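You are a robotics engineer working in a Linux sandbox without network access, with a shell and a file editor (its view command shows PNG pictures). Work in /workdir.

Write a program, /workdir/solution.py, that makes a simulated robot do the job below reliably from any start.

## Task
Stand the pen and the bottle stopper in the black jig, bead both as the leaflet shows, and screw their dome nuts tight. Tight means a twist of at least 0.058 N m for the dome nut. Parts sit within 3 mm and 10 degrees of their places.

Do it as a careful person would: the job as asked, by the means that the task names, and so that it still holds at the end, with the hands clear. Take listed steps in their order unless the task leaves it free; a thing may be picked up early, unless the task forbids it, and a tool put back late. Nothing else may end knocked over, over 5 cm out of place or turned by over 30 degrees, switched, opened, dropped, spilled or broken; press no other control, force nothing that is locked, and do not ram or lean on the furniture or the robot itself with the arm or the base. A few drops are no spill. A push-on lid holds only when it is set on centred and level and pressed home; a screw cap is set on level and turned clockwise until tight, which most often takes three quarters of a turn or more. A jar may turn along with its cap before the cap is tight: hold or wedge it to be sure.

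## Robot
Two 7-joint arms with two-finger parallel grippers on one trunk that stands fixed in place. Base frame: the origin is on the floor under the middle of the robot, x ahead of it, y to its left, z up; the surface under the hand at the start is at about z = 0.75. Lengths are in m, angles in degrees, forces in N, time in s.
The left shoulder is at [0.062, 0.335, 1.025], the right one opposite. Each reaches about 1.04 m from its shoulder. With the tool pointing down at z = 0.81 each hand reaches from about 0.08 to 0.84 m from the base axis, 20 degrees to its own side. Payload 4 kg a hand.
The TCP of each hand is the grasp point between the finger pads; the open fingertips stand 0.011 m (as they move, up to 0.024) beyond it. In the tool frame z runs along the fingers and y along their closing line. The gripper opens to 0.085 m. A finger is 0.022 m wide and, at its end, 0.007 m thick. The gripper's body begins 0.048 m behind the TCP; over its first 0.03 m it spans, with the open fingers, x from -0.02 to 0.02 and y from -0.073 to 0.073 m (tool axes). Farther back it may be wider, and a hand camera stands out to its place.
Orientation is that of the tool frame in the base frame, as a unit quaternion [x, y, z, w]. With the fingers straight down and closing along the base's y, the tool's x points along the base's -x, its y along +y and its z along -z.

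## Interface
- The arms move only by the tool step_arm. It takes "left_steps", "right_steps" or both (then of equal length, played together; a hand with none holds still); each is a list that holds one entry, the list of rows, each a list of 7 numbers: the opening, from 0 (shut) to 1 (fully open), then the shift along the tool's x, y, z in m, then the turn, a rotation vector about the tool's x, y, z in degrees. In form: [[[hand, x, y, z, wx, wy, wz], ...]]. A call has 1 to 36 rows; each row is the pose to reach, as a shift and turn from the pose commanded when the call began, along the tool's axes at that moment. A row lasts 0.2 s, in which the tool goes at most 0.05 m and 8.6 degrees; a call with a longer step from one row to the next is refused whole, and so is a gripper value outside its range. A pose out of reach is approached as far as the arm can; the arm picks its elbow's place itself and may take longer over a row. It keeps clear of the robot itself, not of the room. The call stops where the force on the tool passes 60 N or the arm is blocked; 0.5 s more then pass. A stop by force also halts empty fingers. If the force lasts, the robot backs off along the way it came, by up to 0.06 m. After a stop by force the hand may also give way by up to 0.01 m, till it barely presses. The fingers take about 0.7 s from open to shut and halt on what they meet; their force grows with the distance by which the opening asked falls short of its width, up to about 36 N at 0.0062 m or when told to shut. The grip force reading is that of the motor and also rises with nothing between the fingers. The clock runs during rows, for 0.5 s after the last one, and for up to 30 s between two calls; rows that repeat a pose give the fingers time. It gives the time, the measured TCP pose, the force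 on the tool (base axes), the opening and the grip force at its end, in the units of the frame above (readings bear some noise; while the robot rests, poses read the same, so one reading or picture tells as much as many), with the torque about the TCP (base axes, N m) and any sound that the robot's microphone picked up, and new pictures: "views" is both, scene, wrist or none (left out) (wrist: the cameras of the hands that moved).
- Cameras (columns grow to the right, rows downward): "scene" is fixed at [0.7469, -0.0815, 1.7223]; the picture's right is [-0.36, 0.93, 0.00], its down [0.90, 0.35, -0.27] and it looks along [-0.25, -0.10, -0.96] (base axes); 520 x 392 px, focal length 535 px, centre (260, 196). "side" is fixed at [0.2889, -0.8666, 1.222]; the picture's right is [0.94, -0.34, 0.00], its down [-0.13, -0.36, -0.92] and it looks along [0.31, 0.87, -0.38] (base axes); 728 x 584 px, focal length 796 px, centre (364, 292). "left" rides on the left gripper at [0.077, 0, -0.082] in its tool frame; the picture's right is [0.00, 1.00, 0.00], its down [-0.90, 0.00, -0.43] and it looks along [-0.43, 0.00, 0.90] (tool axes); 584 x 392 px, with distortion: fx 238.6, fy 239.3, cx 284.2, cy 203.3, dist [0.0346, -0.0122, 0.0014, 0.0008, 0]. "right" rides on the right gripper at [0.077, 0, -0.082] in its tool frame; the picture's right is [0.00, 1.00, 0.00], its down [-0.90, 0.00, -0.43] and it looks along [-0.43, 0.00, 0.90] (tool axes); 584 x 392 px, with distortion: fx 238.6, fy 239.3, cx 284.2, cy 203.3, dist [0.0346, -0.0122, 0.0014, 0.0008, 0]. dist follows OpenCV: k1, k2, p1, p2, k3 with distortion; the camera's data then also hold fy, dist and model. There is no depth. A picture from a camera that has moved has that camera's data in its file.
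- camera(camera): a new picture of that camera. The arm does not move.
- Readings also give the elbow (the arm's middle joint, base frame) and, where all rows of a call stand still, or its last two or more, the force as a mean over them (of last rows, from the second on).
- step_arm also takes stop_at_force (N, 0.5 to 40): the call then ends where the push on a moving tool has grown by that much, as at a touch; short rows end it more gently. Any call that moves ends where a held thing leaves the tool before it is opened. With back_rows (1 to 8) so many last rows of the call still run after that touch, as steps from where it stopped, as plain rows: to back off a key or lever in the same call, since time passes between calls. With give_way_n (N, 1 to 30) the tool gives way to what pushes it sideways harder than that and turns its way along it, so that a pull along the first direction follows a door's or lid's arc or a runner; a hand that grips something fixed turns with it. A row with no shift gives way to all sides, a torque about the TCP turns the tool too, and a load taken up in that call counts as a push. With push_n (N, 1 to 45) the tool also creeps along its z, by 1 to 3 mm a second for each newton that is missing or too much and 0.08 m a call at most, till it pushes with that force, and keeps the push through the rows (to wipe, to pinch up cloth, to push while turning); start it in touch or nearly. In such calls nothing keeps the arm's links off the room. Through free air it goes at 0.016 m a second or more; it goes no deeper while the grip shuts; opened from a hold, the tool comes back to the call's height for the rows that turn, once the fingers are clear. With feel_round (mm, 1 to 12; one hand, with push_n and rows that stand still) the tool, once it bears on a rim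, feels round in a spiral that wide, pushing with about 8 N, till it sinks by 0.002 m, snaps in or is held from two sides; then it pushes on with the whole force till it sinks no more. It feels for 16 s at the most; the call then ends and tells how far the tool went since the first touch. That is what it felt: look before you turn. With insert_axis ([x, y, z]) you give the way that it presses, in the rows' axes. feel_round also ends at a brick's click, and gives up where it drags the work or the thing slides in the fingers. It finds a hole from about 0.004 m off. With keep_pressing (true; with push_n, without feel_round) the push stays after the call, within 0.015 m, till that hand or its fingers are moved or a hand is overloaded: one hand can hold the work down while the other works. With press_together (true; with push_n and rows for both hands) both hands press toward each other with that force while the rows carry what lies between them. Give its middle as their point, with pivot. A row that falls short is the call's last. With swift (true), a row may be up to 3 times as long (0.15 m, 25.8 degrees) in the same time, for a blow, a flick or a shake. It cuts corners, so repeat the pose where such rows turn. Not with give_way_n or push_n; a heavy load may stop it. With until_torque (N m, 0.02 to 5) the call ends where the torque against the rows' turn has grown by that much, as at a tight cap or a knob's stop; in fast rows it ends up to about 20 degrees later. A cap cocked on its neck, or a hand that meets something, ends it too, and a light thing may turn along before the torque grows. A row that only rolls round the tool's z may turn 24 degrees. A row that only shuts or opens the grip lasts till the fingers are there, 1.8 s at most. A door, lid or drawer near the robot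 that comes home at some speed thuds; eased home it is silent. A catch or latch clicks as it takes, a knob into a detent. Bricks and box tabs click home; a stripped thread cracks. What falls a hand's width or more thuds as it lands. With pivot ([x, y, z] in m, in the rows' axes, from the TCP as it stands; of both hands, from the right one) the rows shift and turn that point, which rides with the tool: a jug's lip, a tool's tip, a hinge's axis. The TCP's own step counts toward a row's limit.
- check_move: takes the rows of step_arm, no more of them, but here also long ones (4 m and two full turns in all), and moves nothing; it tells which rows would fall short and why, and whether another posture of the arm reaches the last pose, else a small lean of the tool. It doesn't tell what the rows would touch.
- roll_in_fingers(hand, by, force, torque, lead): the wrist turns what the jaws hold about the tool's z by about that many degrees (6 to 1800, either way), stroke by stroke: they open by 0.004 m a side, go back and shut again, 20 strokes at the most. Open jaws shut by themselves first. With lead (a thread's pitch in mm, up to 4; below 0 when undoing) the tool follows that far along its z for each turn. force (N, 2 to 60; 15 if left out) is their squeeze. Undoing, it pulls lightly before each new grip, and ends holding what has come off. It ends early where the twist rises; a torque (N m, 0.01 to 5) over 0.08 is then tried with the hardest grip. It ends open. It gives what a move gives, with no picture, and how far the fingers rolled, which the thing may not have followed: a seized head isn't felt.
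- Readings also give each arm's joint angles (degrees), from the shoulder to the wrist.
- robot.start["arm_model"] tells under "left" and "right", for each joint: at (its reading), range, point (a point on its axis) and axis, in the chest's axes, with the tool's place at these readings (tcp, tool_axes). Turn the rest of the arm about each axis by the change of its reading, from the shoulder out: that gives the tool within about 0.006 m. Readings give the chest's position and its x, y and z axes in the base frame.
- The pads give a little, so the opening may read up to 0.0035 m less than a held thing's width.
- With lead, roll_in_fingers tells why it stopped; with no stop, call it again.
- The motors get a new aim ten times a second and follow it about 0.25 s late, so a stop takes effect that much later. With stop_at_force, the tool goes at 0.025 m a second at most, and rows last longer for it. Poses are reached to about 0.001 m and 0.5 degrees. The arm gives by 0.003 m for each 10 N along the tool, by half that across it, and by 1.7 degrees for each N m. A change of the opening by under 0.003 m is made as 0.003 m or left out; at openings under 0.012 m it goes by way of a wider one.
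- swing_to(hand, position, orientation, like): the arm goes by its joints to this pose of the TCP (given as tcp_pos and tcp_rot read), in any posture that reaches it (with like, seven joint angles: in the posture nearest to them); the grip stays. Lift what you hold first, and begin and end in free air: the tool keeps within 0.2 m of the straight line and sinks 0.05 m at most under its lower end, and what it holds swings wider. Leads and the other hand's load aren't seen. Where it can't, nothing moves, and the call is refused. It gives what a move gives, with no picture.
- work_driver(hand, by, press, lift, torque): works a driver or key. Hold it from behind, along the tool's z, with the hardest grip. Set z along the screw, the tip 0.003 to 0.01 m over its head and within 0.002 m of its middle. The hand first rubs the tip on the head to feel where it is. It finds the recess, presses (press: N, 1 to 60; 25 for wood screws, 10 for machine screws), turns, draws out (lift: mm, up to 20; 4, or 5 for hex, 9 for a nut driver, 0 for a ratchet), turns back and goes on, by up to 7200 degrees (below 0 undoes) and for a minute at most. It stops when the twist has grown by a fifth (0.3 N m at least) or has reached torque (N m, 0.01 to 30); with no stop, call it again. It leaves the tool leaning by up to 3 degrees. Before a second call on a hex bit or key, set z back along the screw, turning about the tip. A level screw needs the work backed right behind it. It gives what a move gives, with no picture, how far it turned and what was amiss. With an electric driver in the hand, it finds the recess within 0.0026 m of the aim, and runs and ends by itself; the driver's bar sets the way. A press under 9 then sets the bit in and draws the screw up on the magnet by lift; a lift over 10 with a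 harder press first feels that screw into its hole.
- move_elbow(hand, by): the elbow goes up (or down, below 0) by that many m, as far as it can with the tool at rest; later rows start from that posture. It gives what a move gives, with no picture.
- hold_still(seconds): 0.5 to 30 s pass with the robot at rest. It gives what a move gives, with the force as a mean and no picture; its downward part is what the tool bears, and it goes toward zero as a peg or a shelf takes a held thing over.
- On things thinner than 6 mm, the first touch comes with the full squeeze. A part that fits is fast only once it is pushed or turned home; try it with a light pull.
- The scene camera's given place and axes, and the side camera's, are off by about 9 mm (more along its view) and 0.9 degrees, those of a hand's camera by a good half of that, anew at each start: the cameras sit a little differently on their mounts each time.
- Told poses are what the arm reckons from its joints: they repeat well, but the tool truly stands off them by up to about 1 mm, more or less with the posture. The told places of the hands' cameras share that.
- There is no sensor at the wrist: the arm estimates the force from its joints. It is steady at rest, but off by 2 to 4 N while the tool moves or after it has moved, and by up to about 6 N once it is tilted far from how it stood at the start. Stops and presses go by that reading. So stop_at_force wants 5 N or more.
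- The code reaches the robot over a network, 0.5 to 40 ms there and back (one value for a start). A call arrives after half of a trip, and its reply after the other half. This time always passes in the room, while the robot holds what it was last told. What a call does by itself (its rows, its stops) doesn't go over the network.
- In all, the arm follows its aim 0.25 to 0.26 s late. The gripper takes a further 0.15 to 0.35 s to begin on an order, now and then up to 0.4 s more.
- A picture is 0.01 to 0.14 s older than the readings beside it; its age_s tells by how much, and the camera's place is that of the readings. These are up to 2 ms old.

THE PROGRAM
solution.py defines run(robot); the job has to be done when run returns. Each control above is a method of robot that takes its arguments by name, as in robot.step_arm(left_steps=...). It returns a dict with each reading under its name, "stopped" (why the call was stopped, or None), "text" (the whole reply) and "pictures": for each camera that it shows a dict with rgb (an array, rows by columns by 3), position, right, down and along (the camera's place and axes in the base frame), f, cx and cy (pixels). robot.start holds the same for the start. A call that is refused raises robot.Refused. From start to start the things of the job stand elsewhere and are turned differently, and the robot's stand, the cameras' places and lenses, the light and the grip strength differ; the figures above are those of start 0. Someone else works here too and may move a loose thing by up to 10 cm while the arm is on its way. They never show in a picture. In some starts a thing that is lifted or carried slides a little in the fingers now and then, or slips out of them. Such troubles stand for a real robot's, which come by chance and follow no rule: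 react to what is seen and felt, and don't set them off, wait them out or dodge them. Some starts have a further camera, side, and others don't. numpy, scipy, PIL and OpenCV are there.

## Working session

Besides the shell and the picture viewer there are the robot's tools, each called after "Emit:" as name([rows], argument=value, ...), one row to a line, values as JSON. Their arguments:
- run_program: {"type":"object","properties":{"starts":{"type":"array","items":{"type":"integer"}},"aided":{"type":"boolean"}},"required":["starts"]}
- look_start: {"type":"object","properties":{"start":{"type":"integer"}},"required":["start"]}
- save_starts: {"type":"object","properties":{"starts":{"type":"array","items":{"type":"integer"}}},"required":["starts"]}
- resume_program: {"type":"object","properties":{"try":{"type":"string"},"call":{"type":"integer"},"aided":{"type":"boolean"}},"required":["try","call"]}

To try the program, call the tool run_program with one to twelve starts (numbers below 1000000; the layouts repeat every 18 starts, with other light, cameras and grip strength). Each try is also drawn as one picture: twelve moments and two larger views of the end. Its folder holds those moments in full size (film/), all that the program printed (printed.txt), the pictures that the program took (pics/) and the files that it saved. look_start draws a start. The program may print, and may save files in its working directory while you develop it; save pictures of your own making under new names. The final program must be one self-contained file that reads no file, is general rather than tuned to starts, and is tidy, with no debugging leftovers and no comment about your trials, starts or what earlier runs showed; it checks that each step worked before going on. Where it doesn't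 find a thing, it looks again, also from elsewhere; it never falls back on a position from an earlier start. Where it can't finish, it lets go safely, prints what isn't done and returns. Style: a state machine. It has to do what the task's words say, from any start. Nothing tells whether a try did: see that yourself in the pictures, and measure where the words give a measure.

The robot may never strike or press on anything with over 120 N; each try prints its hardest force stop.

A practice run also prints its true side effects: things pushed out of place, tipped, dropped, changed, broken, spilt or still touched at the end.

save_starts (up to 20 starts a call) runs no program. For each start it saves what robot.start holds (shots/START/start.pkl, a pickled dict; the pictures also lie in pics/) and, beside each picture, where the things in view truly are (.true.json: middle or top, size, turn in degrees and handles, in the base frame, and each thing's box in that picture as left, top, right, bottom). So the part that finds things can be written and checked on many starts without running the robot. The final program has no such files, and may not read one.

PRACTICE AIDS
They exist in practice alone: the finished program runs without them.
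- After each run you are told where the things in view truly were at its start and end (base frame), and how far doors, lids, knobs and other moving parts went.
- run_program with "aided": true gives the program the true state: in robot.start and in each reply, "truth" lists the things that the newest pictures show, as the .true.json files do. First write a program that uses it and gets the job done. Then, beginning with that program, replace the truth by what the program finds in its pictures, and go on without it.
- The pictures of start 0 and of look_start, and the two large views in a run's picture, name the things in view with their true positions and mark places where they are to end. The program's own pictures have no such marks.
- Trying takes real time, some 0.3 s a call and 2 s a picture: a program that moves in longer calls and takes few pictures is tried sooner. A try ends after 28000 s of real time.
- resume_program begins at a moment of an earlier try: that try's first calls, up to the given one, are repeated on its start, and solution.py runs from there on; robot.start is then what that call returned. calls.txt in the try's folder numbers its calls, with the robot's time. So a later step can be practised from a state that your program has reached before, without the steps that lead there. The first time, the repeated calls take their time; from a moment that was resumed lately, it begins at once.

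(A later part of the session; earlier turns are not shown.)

Emit:
run_program(starts=[12,3,7], aided=true)

```text
start 12: the program ran to its end; ended at 126 s after 34 calls; force stops 0; side effects: none; picture: runs/016_start12/film.png
truly, at the start (base frame, m): pen blank middle [0.676, 0.085, 0.794], turned 0.0 degrees; round pink bead middle [0.57, -0.055, 0.783], turned -90.0 degrees; gold spacer middle [0.666, 0.215, 0.78], turned -90.0 degrees; faceted white bead middle [0.595, 0.27, 0.783], turned -90.0 degrees; gold spacer middle [0.547, -0.11, 0.78], turned -90.0 degrees; round purple bead middle [0.643, 0.27, 0.783], turned -90.0 degrees; silver spacer middle [0.522, -0.055, 0.78], turned -90.0 degrees; bottle stopper middle [0.512, 0.072, 0.794], turned -177.0 degrees; silver spacer middle [0.57, 0.215, 0.78], turned -90.0 degrees; round teal bead middle [0.522, 0.215, 0.783], turned -90.0 degrees; gold spacer middle [0.595, -0.11, 0.78], turned -90.0 degrees; faceted blue bead middle [0.618, 0.215, 0.783], turned -90.0 degrees; gold spacer middle [0.643, -0.11, 0.78], turned -90.0 degrees; round yellow bead middle [0.618, -0.055, 0.783], turned -90.0 degrees; dome nut middle [0.547, 0.27, 0.784], turned -90.0 degrees; dome nut middle [0.666, -0.055, 0.784], turned -90.0 degrees
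truly, at the end (base frame, m): pen blank middle [0.676, 0.085, 0.794], turned 0.0 degrees; round pink bead middle [0.57, -0.055, 0.783], turned -90.0 degrees; gold spacer middle [0.666, 0.215, 0.78], turned -90.0 degrees; faceted white bead middle [0.595, 0.27, 0.783], turned -90.0 degrees; gold spacer middle [0.547, -0.11, 0.78], turned -90.0 degrees; round purple bead middle [0.643, 0.27, 0.783], turned -90.0 degrees; silver spacer middle [0.522, -0.055, 0.78], turned -90.0 degrees; bottle stopper middle [0.595, 0.038, 0.856], turned 40.0 degrees; silver spacer middle [0.57, 0.215, 0.78], turned -90.0 degrees; round teal bead middle [0.522, 0.215, 0.783], turned -90.0 degrees; gold spacer middle [0.595, -0.11, 0.78], turned -90.0 degrees; faceted blue bead middle [0.618, 0.215, 0.783], turned -90.0 degrees; gold spacer middle [0.643, -0.11, 0.78], turned -90.0 degrees; round yellow bead middle [0.618, -0.055, 0.783], turned -90.0 degrees; dome nut middle [0.547, 0.27, 0.784], turned -90.0 degrees; dome nut middle [0.666, -0.055, 0.784], turned -90.0 degrees
(0, 0) 44.8 [ -0.6   0.2 -42. ] [-3.0, -4.0, 6.6] [1.0, 1.5, 857.0] 2
   ! 61.5 the right tool went since the first touch: [-0.0015, -0.0011, -0.0006]
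  felt 61.5 [ -2.2  -1.1 -42.5] [0.4, -0.6, 6.7] [-0.0, 0.5, 856.0] 0
  out 64.5 [-2.9 -2.6 -5.2] [-0.4, -2.2, -2.3] [-1.0, -1.5, 893.0] 2
(1.5, 1) 70.5 [  0.1   0.5 -30.2] [-4.2, -0.2, 1.4] [3.0, 2.5, 868.0] 8
   ! 76.5 the right tool went since the first touch: [-0.0034, -0.0027, -0.0127] | stopped in row 3 (right hand): it sank and bears again, or is held from two sides; the commanded pose is now the measured one
  felt 76.5 [ -3.4  -2.1 -42.9] [-1.5, -0.2, 2.7] [-1.0, -0.5, 856.0] 0
   ! 93.8 the right tool went since the first touch: [-0.0002, 0.0002, -0.0002]
  felt 93.8 [ -3.4  -1.8 -43.1] [-4.0, -1.9, 5.4] [-0.0, 0.5, 856.0] 0
  out 96.7 [-1.3 -3.1 -4.2] [-1.0, 0.0, -0.6] [2.0, -0.5, 895.0] 1
(-2, 2) 103.0 [ -1.    0.2 -32.6] [-2.3, -3.6, 3.2] [2.0, 2.5, 866.0] 5
   ! 106.1 the right tool went since the first touch: [-0.0018, -0.0017, -0.0097] | stopped in row 3 (right hand): it sank and bears again, or is held from two sides; the commanded pose is now the measured one
  felt 106.1 [ -3.   -1.5 -42.2] [-1.6, -2.5, 2.5] [-1.0, 0.5, 856.0] 0
   ! 123.3 the right tool went since the first touch: [0.0001, 0.0003, -0.0002]
  felt 123.3 [ -3.   -1.2 -42.5] [-4.1, -3.2, 6.4] [-0.0, 0.5, 856.0] 0
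open 125.0 [ -3.   -1.2 -42.5] [-2.4, -1.8, 0.0] [-0.0, 0.5, 856.0] 0

start 3: the program ran to its end; ended at 130 s after 37 calls; force stops 0; side effects: none; picture: runs/016_start3/film.png
truly, at the start (base frame, m): pen blank middle [0.776, -0.065, 0.794], turned 0.0 degrees; round pink bead middle [0.67, -0.205, 0.783], turned -90.0 degrees; gold spacer middle [0.766, 0.065, 0.78], turned -90.0 degrees; faceted white bead middle [0.695, 0.12, 0.783], turned -90.0 degrees; gold spacer middle [0.647, -0.26, 0.78], turned -90.0 degrees; round purple bead middle [0.743, 0.12, 0.783], turned -90.0 degrees; silver spacer middle [0.622, -0.205, 0.78], turned -90.0 degrees; bottle stopper middle [0.612, -0.078, 0.794], turned -177.0 degrees; silver spacer middle [0.67, 0.065, 0.78], turned -90.0 degrees; round teal bead middle [0.622, 0.065, 0.783], turned -90.0 degrees; gold spacer middle [0.695, -0.26, 0.78], turned -90.0 degrees; faceted blue bead middle [0.718, 0.065, 0.783], turned -90.0 degrees; gold spacer middle [0.743, -0.26, 0.78], turned -90.0 degrees; round yellow bead middle [0.718, -0.205, 0.783], turned -90.0 degrees; dome nut middle [0.647, 0.12, 0.784], turned -90.0 degrees; dome nut middle [0.766, -0.205, 0.784], turned -90.0 degrees
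truly, at the end (base frame, m): pen blank middle [0.776, -0.065, 0.794], turned 0.0 degrees; round pink bead middle [0.67, -0.205, 0.783], turned -90.0 degrees; gold spacer middle [0.766, 0.065, 0.78], turned -90.0 degrees; faceted white bead middle [0.695, 0.12, 0.783], turned -90.0 degrees; gold spacer middle [0.647, -0.26, 0.78], turned -90.0 degrees; round purple bead middle [0.743, 0.12, 0.783], turned -90.0 degrees; silver spacer middle [0.622, -0.205, 0.78], turned -90.0 degrees; bottle stopper middle [0.695, -0.113, 0.856], turned 39.0 degrees; silver spacer middle [0.67, 0.065, 0.78], turned -90.0 degrees; round teal bead middle [0.622, 0.065, 0.783], turned -90.0 degrees; gold spacer middle [0.695, -0.26, 0.78], turned -90.0 degrees; faceted blue bead middle [0.718, 0.065, 0.783], turned -90.0 degrees; gold spacer middle [0.743, -0.26, 0.78], turned -90.0 degrees; round yellow bead middle [0.718, -0.205, 0.783], turned -90.0 degrees; dome nut middle [0.647, 0.12, 0.784], turned -90.0 degrees; dome nut middle [0.766, -0.205, 0.784], turned -90.0 degrees
(0, 0) 49.0 [ -0.2  -1.1 -46.7] [0.0, 0.5, -2.7] [1.0, 0.5, 857.0] 1
   ! 66.2 the right tool went since the first touch: [-0.0005, 0.0002, 0.0]
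  felt 66.2 [ -1.   -1.  -46.9] [0.1, -1.7, 4.7] [-0.0, 1.5, 856.0] 0
  out 69.3 [-1.8 -0.9 -5.3] [1.3, 2.1, -6.2] [-1.0, 1.5, 898.0] 1
(1.5, 1) 76.1 [  0.3  -0.1 -38.3] [0.6, 3.4, -3.0] [2.0, 2.5, 865.0] 5
   ! 79.1 the right tool went since the first touch: [-0.0016, -0.0013, -0.0083] | stopped in row 3 (right hand): it sank and bears again, or is held from two sides; the commanded pose is now the measured one
  felt 79.1 [ -1.3  -1.5 -47. ] [2.0, 3.2, -4.0] [-0.0, 0.5, 856.0] 0
   ! 96.3 the right tool went since the first touch: [-0.0005, -0.0011, -0.0001]
  felt 96.3 [ -1.7  -2.4 -47.1] [-0.6, 8.9, 2.8] [-0.0, 0.5, 856.0] 0
  out 97.5 [ -1.9  -4.  -46.1] [0.3, 2.0, -3.7] [-1.0, -1.5, 857.0] 1
(-2, 2) 106.6 [ -0.8  -1.5 -39.5] [1.4, 0.8, -3.0] [1.0, 1.5, 863.0] 5
   ! 109.8 the right tool went since the first touch: [-0.0007, -0.001, -0.006] | stopped in row 3 (right hand): it sank and bears again, or is held from two sides; the commanded pose is now the measured one
  felt 109.8 [ -1.6  -2.7 -46.4] [0.6, 2.7, -2.6] [-0.0, 0.5, 857.0] 2
   ! 126.9 the right tool went since the first touch: [-0.0002, -0.0007, -0.0001]
  felt 126.9 [ -1.9  -3.2 -46.6] [-2.9, 2.3, -0.8] [-0.0, -0.5, 856.0] 0
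open 128.8 [ -1.9  -3.3 -46.6] [1.4, 3.5, -3.6] [-0.0, -0.5, 856.0] 0

start 7: the program crashed; ended at 13 s after 5 calls; force stops 0; side effects: none; picture: runs/016_start7/film.png
truly, at the start (base frame, m): pen blank middle [0.676, -0.065, 0.794], turned 0.0 degrees; round pink bead middle [0.57, -0.205, 0.783], turned -90.0 degrees; gold spacer middle [0.666, 0.065, 0.78], turned -90.0 degrees; faceted white bead middle [0.595, 0.12, 0.783], turned -90.0 degrees; gold spacer middle [0.547, -0.26, 0.78], turned -90.0 degrees; round purple bead middle [0.643, 0.12, 0.783], turned -90.0 degrees; silver spacer middle [0.522, -0.205, 0.78], turned -90.0 degrees; bottle stopper middle [0.512, -0.078, 0.794], turned -177.0 degrees; silver spacer middle [0.57, 0.065, 0.78], turned -90.0 degrees; round teal bead middle [0.522, 0.065, 0.783], turned -90.0 degrees; gold spacer middle [0.595, -0.26, 0.78], turned -90.0 degrees; faceted blue bead middle [0.618, 0.065, 0.783], turned -90.0 degrees; gold spacer middle [0.643, -0.26, 0.78], turned -90.0 degrees; round yellow bead middle [0.618, -0.205, 0.783], turned -90.0 degrees; dome nut middle [0.547, 0.12, 0.784], turned -90.0 degrees; dome nut middle [0.666, -0.205, 0.784], turned -90.0 degrees
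truly, at the end (base frame, m): pen blank middle [0.676, -0.065, 0.794], turned 0.0 degrees; round pink bead middle [0.57, -0.205, 0.783], turned -90.0 degrees; gold spacer middle [0.666, 0.065, 0.78], turned -90.0 degrees; faceted white bead middle [0.595, 0.12, 0.783], turned -90.0 degrees; gold spacer middle [0.547, -0.26, 0.78], turned -90.0 degrees; round purple bead middle [0.643, 0.12, 0.783], turned -90.0 degrees; silver spacer middle [0.522, -0.205, 0.78], turned -90.0 degrees; bottle stopper middle [0.512, -0.078, 0.794], turned -177.0 degrees; silver spacer middle [0.57, 0.065, 0.78], turned -90.0 degrees; round teal bead middle [0.522, 0.065, 0.783], turned -90.0 degrees; gold spacer middle [0.595, -0.26, 0.78], turned -90.0 degrees; faceted blue bead middle [0.618, 0.065, 0.783], turned -90.0 degrees; gold spacer middle [0.643, -0.26, 0.78], turned -90.0 degrees; round yellow bead middle [0.618, -0.205, 0.783], turned -90.0 degrees; dome nut middle [0.547, 0.12, 0.784], turned -90.0 degrees; dome nut middle [0.666, -0.205, 0.784], turned -90.0 degrees
   ! 12.6 right hand out of reach, approached as far as the arm can: row 9 (row 9: joint 6, 7 at its end (1 is at the shoulder); short by 0.002 m and 4.0 degrees)
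Traceback (most recent call last):
  File "solution.py", line 699, in run
    for a in s.arms: a.retire()
                     ~~~~~~~~^^
  File "solution.py", line 405, in retire
    if self.chain.path_margin(self.joints, [self.home]) > self.MARGIN and self.glide(self.home):
                                                                          ~~~~~~~~~~^^^^^^^^^^^
  File "solution.py", line 321, in glide
    if not self.play(rows + rows[-1:], **options):
           ~~~~~~~~~^^^^^^^^^^^^^^^^^^^^^^^^^^^^^
  File "solution.py", line 309, in play
    return not self.link.call("step_arm", **{f"{self.name}_steps": [rows]}, **options)["stopped"]
               ~~~~~~~~~~~~~~^^^^^^^^^^^^^^^^^^^^^^^^^^^^^^^^^^^^^^^^^^^^^^^^^^^^^^^^^
  File "solution.py", line 520, in logged
    r=call(control,**a)
  File "solution.py", line 271, in call
    self.readings = getattr(self.robot, control)(**arguments)
                    ~~~~~~~~~~~~~~~~~~~~~~~~~~~~^^^^^^^^^^^^^
Refused: row 1 steps farther than a row can; nothing moved
```

```bash
cd /workdir && ls -la . src dev runs && cat src/a_base.py
```

```text
.:
total 72
drwxr-xr-x  9 agent agent  4096 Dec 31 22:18 .
drwxr-xr-x 22 root  root   4096 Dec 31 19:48 ..
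drwxr-xr-x  2 agent agent  4096 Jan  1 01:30 dev
drwxr-xr-x  2 agent agent  4096 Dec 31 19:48 pics
drwxr-xr-x 23 agent agent  4096 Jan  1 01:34 runs
drwxr-xr-x 20 agent agent  4096 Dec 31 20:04 shots
-rw-r--r--  1 agent agent 35542 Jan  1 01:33 solution.py
drwxr-xr-x  2 agent agent  4096 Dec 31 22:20 src
drwxr-xr-x  3 agent agent  4096 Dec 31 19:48 start0
drwxr-xr-x  2 agent agent  4096 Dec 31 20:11 v

dev:
total 100
drwxr-xr-x 2 agent agent  4096 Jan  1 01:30 .
drwxr-xr-x 9 agent agent  4096 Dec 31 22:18 ..
-rw-r--r-- 1 agent agent   548 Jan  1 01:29 calls.py
-rw-r--r-- 1 agent agent  1494 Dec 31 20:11 cam.py
-rw-r--r-- 1 agent agent  1385 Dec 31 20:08 e1.py
-rw-r--r-- 1 agent agent  1667 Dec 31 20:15 e2.py
-rw-r--r-- 1 agent agent  2617 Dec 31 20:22 e3.py
-rw-r--r-- 1 agent agent  3832 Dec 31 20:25 e4.py
-rw-r--r-- 1 agent agent  1432 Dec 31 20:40 e5.py
-rw-r--r-- 1 agent agent  1535 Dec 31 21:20 e6.py
-rw-r--r-- 1 agent agent   484 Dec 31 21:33 e7.py
-rw-r--r-- 1 agent agent  1100 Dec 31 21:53 e8.py
-rw-r--r-- 1 agent agent  1661 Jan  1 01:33 e9.py
-rw-r--r-- 1 agent agent 12446 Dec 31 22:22 job0.py
-rw-r--r-- 1 agent agent  1375 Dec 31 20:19 kin.py
-rw-r--r-- 1 agent agent   453 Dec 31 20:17 last.py
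-rw-r--r-- 1 agent agent  2039 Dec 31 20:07 lib0.py
-rw-r--r-- 1 agent agent  3349 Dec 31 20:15 lib1.py
-rw-r--r-- 1 agent agent  2662 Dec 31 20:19 lib2.py
-rw-r--r-- 1 agent agent  3480 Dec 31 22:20 mock.py
-rw-r--r-- 1 agent agent  1358 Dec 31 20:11 mont.py
-rw-r--r-- 1 agent agent   840 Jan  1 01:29 show.py

runs:
total 92
drwxr-xr-x 23 agent agent 4096 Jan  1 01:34 .
drwxr-xr-x  9 agent agent 4096 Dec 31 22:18 ..
drwxr-xr-x  3 agent agent 4096 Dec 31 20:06 002_start5
drwxr-xr-x  4 agent agent 4096 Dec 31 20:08 003_start0
drwxr-xr-x  4 agent agent 4096 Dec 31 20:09 004_start0
drwxr-xr-x  4 agent agent 4096 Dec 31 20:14 005_start0
drwxr-xr-x  4 agent agent 4096 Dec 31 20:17 006_start0
drwxr-xr-x  4 agent agent 4096 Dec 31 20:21 007_start0
drwxr-xr-x  4 agent agent 4096 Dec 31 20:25 008_start0
drwxr-xr-x  4 agent agent 4096 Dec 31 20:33 009_start0
drwxr-xr-x  4 agent agent 4096 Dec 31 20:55 010_start0
drwxr-xr-x  4 agent agent 4096 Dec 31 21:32 011_start0
drwxr-xr-x  4 agent agent 4096 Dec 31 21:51 012_start0
drwxr-xr-x  4 agent agent 4096 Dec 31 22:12 013_start0
drwxr-xr-x  4 agent agent 4096 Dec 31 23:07 014_start1
drwxr-xr-x  4 agent agent 4096 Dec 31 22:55 014_start12
drwxr-xr-x  4 agent agent 4096 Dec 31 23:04 014_start3
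drwxr-xr-x  4 agent agent 4096 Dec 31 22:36 014_start8
drwxr-xr-x  4 agent agent 4096 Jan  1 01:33 015_start12
drwxr-xr-x  4 agent agent 4096 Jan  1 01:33 015_start5
drwxr-xr-x  4 agent agent 4096 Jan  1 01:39 016_start12
drwxr-xr-x  4 agent agent 4096 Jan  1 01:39 016_start3
drwxr-xr-x  4 agent agent 4096 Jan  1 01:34 016_start7

src:
total 32
drwxr-xr-x 2 agent agent  4096 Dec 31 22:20 .
drwxr-xr-x 9 agent agent  4096 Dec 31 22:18 ..
-rw-r--r-- 1 agent agent 10878 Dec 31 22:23 a_base.py
-rw-r--r-- 1 agent agent 10557 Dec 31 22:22 b_arm.py
"""Stand the pen and the bottle stopper in the jig, bead them as the leaflet shows and screw on their dome nuts."""
from dataclasses import dataclass, field
from itertools import product

import cv2
import numpy as np
from scipy import ndimage
from scipy.optimize import least_squares
from scipy.spatial.transform import Rotation

MM = 0.001
EX, EY, EZ = np.eye(3)

# ---------------------------------------------------------------- the job and the shapes of its things

TABLE = 0.750                 # height of the table top
MAT = TABLE + 0.026           # height of the mat in the tray
TRAY = (0.1075, 0.245)        # half the tray's depth and width
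PLATE = (0.030, 0.075)        # half the depth and width of the jig's plate
CRUISE = MAT + 0.222          # at this height a hand and its load clear all that stands in the jig

LEAFLET = (("pink", "silver"), ("gold", "teal"), ("white", "gold"),
           ("gold", "blue"), ("purple", "gold"), ("silver", "yellow"), ("nut", "nut"))
TIGHT = 0.075                 # twist asked for at a dome nut, N m
PITCH = 0.7                   # of the rods' thread, mm


@dataclass(frozen=True)
class Shape:
    """A solid of revolution, made of convex pieces; each is a row of (place along the axis, radius) in mm."""
    pieces: tuple

    @property
    def length(self):
        return self.pieces[-1][-1][0] * MM

    @property
    def width(self):
        return 2 * max(r for piece in self.pieces for _, r in piece) * MM


ROUND = Shape((tuple((7.5 + s, np.sqrt(9.4 ** 2 - s * s)) for s in np.linspace(-7.5, 7.5, 11)),))
FACETED = Shape((((0, 5.3), (4, 8.3), (10, 8.3), (14, 5.3)),))
SPACER = Shape((((0, 6), (1, 6.9), (7, 6.9), (8, 6)),))
NUT = Shape((((0, 7.5), (9.5, 7.5), (12, 7), (14.5, 5.5), (16.3, 3.2), (17, 0.5)),))
PEN = Shape((((0, 1), (14, 5.5)), ((14, 5.5), (79, 5.5)), ((79, 5.5), (85, 5.5)), ((85, 2), (160, 2))))
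STOPPER = Shape((((0, 2), (25, 9.5)), ((25, 9.5), (44, 9.5)), ((44, 12.5), (57, 12.5)), ((57, 2), (132, 2))))
SHAPES = {"pink": ROUND, "teal": ROUND, "purple": ROUND, "yellow": ROUND, "white": FACETED, "blue": FACETED,
          "gold": SPACER, "silver": SPACER, "nut": NUT, "pen": PEN, "stopper": STOPPER}


@dataclass(frozen=True)
class Socket:
    """How a pen or stopper is taken and how it stands in the jig."""
    side: float       # the socket's place along the plate
    radius: float
    bore: float
    top: float        # height of the socket's rim
    foot: float       # height of the standing part's point
    seat: float       # height at which the first bead rests
    grasp: float      # distance from the point to the lowest corner of the fingers
    bite: float       # how far that corner reaches under the part's axis
    hold: float       # height at which the standing part is held against turning
    girth: float      # the part's width where it is gripped


SOCKETS = {
    "pen": Socket(0.0425, 0.014, 0.00575, MAT + 0.054, MAT + 0.010, MAT + 0.095, 0.052, 0.010, MAT + 0.074, 0.011),
    "stopper": Socket(-0.0425, 0.018, 0.010, MAT + 0.0585, MAT + 0.014, MAT + 0.071, 0.0635, 0.013, MAT + 0.074, 0.025),
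}

# ---------------------------------------------------------------- geometry


def unit(v):
    v = np.asarray(v, float)
    return v / np.linalg.norm(v)


def flat(v):
    return np.array([v[0], v[1], 0.0])


def at(point, height):
    return np.array([point[0], point[1], height])


def turn(axis, degrees):
    x, y, z = unit(axis)
    cross = np.array([[0, -z, y], [z, 0, -x], [-y, x, 0]])
    angle = np.radians(degrees)
    return np.eye(3) + np.sin(angle) * cross + (1 - np.cos(angle)) * cross @ cross


def rotvec(matrix):
    return Rotation.from_matrix(matrix).as_rotvec(degrees=True)


def bearing(v):
    return np.degrees(np.arctan2(v[1], v[0]))


def angle_between(a, b):
    return np.degrees(np.arccos(np.clip(unit(a) @ unit(b), -1, 1)))


def align(a, b):
    """The least turn that takes direction a to direction b."""
    axis = np.cross(a, b)
    return turn(axis, angle_between(a, b)) if np.linalg.norm(axis) > 1e-9 else np.eye(3)


def lean(heading, tilt):
    """Tool axes with the fingers down, tilted forward along the heading, and the camera on the far side."""
    return turn(EZ, heading) @ turn(EY, -tilt) @ np.diag([1.0, -1.0, -1.0])


@dataclass(frozen=True)
class Pose:
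    p: np.ndarray
    R: np.ndarray

    @staticmethod
    def putting(point, place, R):
        """The pose with these axes that brings a point of the tool frame to a place."""
        return Pose(place - R @ point, R)

    def world(self, points):
        return np.asarray(points) @ self.R.T + self.p

    def local(self, points):
        return (np.asarray(points) - self.p) @ self.R

    def moved(self, shift):
        return Pose(self.p + shift, self.R)

    def raised_to(self, height):
        return Pose(at(self.p, height), self.R)

    def towards(self, other, step, degrees=8.0):
        """Evenly spaced poses from this one, left out, to the other."""
        twist = rotvec(self.R.T @ other.R)
        count = int(np.ceil(max(np.linalg.norm(other.p - self.p) / step, np.linalg.norm(twist) / degrees, 1e-6)))
        return [Pose(self.p + (other.p - self.p) * k / count,
                     self.R @ Rotation.from_rotvec(twist * k / count, degrees=True).as_matrix())
                for k in range(1, count + 1)]


def trace(poses, step, degrees=8.0):
    return [pose for a, b in zip(poses, poses[1:]) for pose in a.towards(b, step, degrees)]


# ---------------------------------------------------------------- the arms

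STROKE = 0.085                # the gripper's full opening
PAD = 0.011                   # half a finger's width
FINGERTIP = 0.0237            # how far the nearly shut fingers reach beyond the TCP


def hand_balls(opening):
    """Balls (x, y, z, radius) in the tool frame that stand for the hand."""
    w = opening / 2
    half = [(x, w + 0.004, z, 0.005) for x in (-0.007, 0.007) for z in (0.019, 0.008, -0.004, -0.014)]
    half += [(x, w + 0.012, z, 0.009) for x in (-0.006, 0.006) for z in (-0.005, -0.022)]
    half += [(0, w + 0.022, -0.030, 0.012), (0, 0.044 + w / 2, -0.050, 0.012), (0, 0.056, -0.068, 0.014),
             (0.011, 0.012 + w / 2, -0.052, 0.010), (-0.011, 0.012 + w / 2, -0.052, 0.010),
             (0, 0.016, -0.092, 0.030), (0.060, 0.025, -0.160, 0.025)]
    middle = [(0, 0, z, 0.044) for z in (-0.12, -0.16, -0.20, -0.25, -0.30)]
    middle += [(0.085, 0, -0.098, 0.027), (0.055, 0, -0.110, 0.015), (-0.050, 0, -0.120, 0.028)]
    return np.array(half + [(x, -y, z, r) for x, y, z, r in half] + middle)


class Chain:
    """Kinematics of one arm."""

    def __init__(self, start, name):
        model = start["arm_model"][name]
        axes, origin = np.array(start["chest axes"], float).T, np.array(start["chest position"], float)
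        self.side = 1 if name == "left" else -1
        self.given, self.limits = np.array(model["at"], float), np.array(model["range"], float)
        self.points = np.array(model["point"]) @ axes.T + origin
        self.axes = np.array([unit(axes @ a) for a in model["axis"]])
        self.tool = Pose(axes @ model["tcp"] + origin, axes @ np.array(model["tool_axes"]).T)
        self.upright, points, directions = self.forward(np.zeros(7))
        self.signs = np.sign(directions.sum(1))
        self.shoulder = points[1]
        self.links = np.diff([points[1, 2], points[3, 2], points[5, 2], self.upright.p[2]])

    def forward(self, joints):
        R, t, points, axes = np.eye(3), np.zeros(3), [], []
        for point, axis, angle in zip(self.points, self.axes, joints - self.given):
            points.append(R @ point + t)
            axes.append(R @ axis)
            M = turn(axis, angle)
            t, R = t + R @ (point - M @ point), R @ M
        return Pose(R @ self.tool.p + t, R @ self.tool.R), np.array(points), np.array(axes)

    def follow(self, pose, joints):
        """The joints with which the arm comes to a nearby pose, or None."""
        for _ in range(12):
            now, points, axes = self.forward(joints)
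            error = np.r_[pose.p - now.p, np.radians(rotvec(pose.R @ now.R.T))]
            if np.abs(error).max() < 5e-4:
                return joints
            J = np.vstack([np.cross(axes, now.p - points).T, axes.T])
            joints = joints + np.degrees(J.T @ np.linalg.solve(J @ J.T + 1e-5 * np.eye(6), error))
        return None

    def wrist(self, pose):
        return pose.p - self.links[2] * pose.R[:, 2] - self.shoulder

    def slack(self, pose):
        """How far the wrist is from being too far from the shoulder, or too near it or the trunk."""
        wrist = self.wrist(pose)
        distance = np.linalg.norm(wrist)
        return min(self.links[0] + self.links[1] - 0.007 - distance, distance - 0.27, wrist[0] - 0.14)

    def posture(self, pose, swivel, flip):
        """Joints for a pose, with the elbow swivelled outward from upright and the wrist bent one way or the other."""
        if self.slack(pose) < 0:
            return None
        wrist = self.wrist(pose)
        distance, line = np.linalg.norm(wrist), unit(wrist)
        along = (self.links[0] ** 2 - self.links[1] ** 2 + distance ** 2) / (2 * distance)
        out = turn(line, -self.side * swivel) @ unit(EZ - line * line[2])
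        elbow = along * line + np.sqrt(self.links[0] ** 2 - along ** 2) * out
        joints = [bearing(elbow), angle_between(elbow, EZ)]
        M = turn(EZ, joints[0]) @ turn(EY, joints[1])
        forearm = M.T @ (wrist - elbow)
        joints += [bearing(forearm), angle_between(forearm, EZ)]
        W = (M @ turn(EZ, joints[2]) @ turn(EY, joints[3])).T @ pose.R @ self.upright.R.T
        joints += [bearing(flip * W[:, 2]), flip * angle_between(W[:, 2], EZ), bearing(flip * W[2] * [-1, 1, 1])]
        return self.follow(pose, np.array(joints) * self.signs)

    def swivel(self, joints):
        points = self.forward(joints)[1]
        line = unit(points[5] - points[1])
        up, elbow = unit(EZ - line * line[2]), points[3] - points[1]
        return -self.side * np.degrees(np.arctan2(elbow @ np.cross(line, up), elbow @ up))

    def margin(self, joints):
        """Degrees to spare before a joint's end, a straight wrist, or an elbow too far in or down."""
        if joints is None:
            return -np.inf
        ends = np.minimum(joints - self.limits[:, 0], self.limits[:, 1] - joints)
        swivel = self.swivel(joints)
        return min(ends.min(), abs(joints[5]) - 5, swivel + 5, 85 - swivel)

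    def path_margin(self, joints, poses):
        """The least margin along straight moves through the poses."""
        least = np.inf
        for pose in trace([self.forward(joints)[0], *poses], 0.04):
            joints = self.follow(pose, joints)
            least = min(least, self.margin(joints))
            if least < 0:
                break
        return least
```

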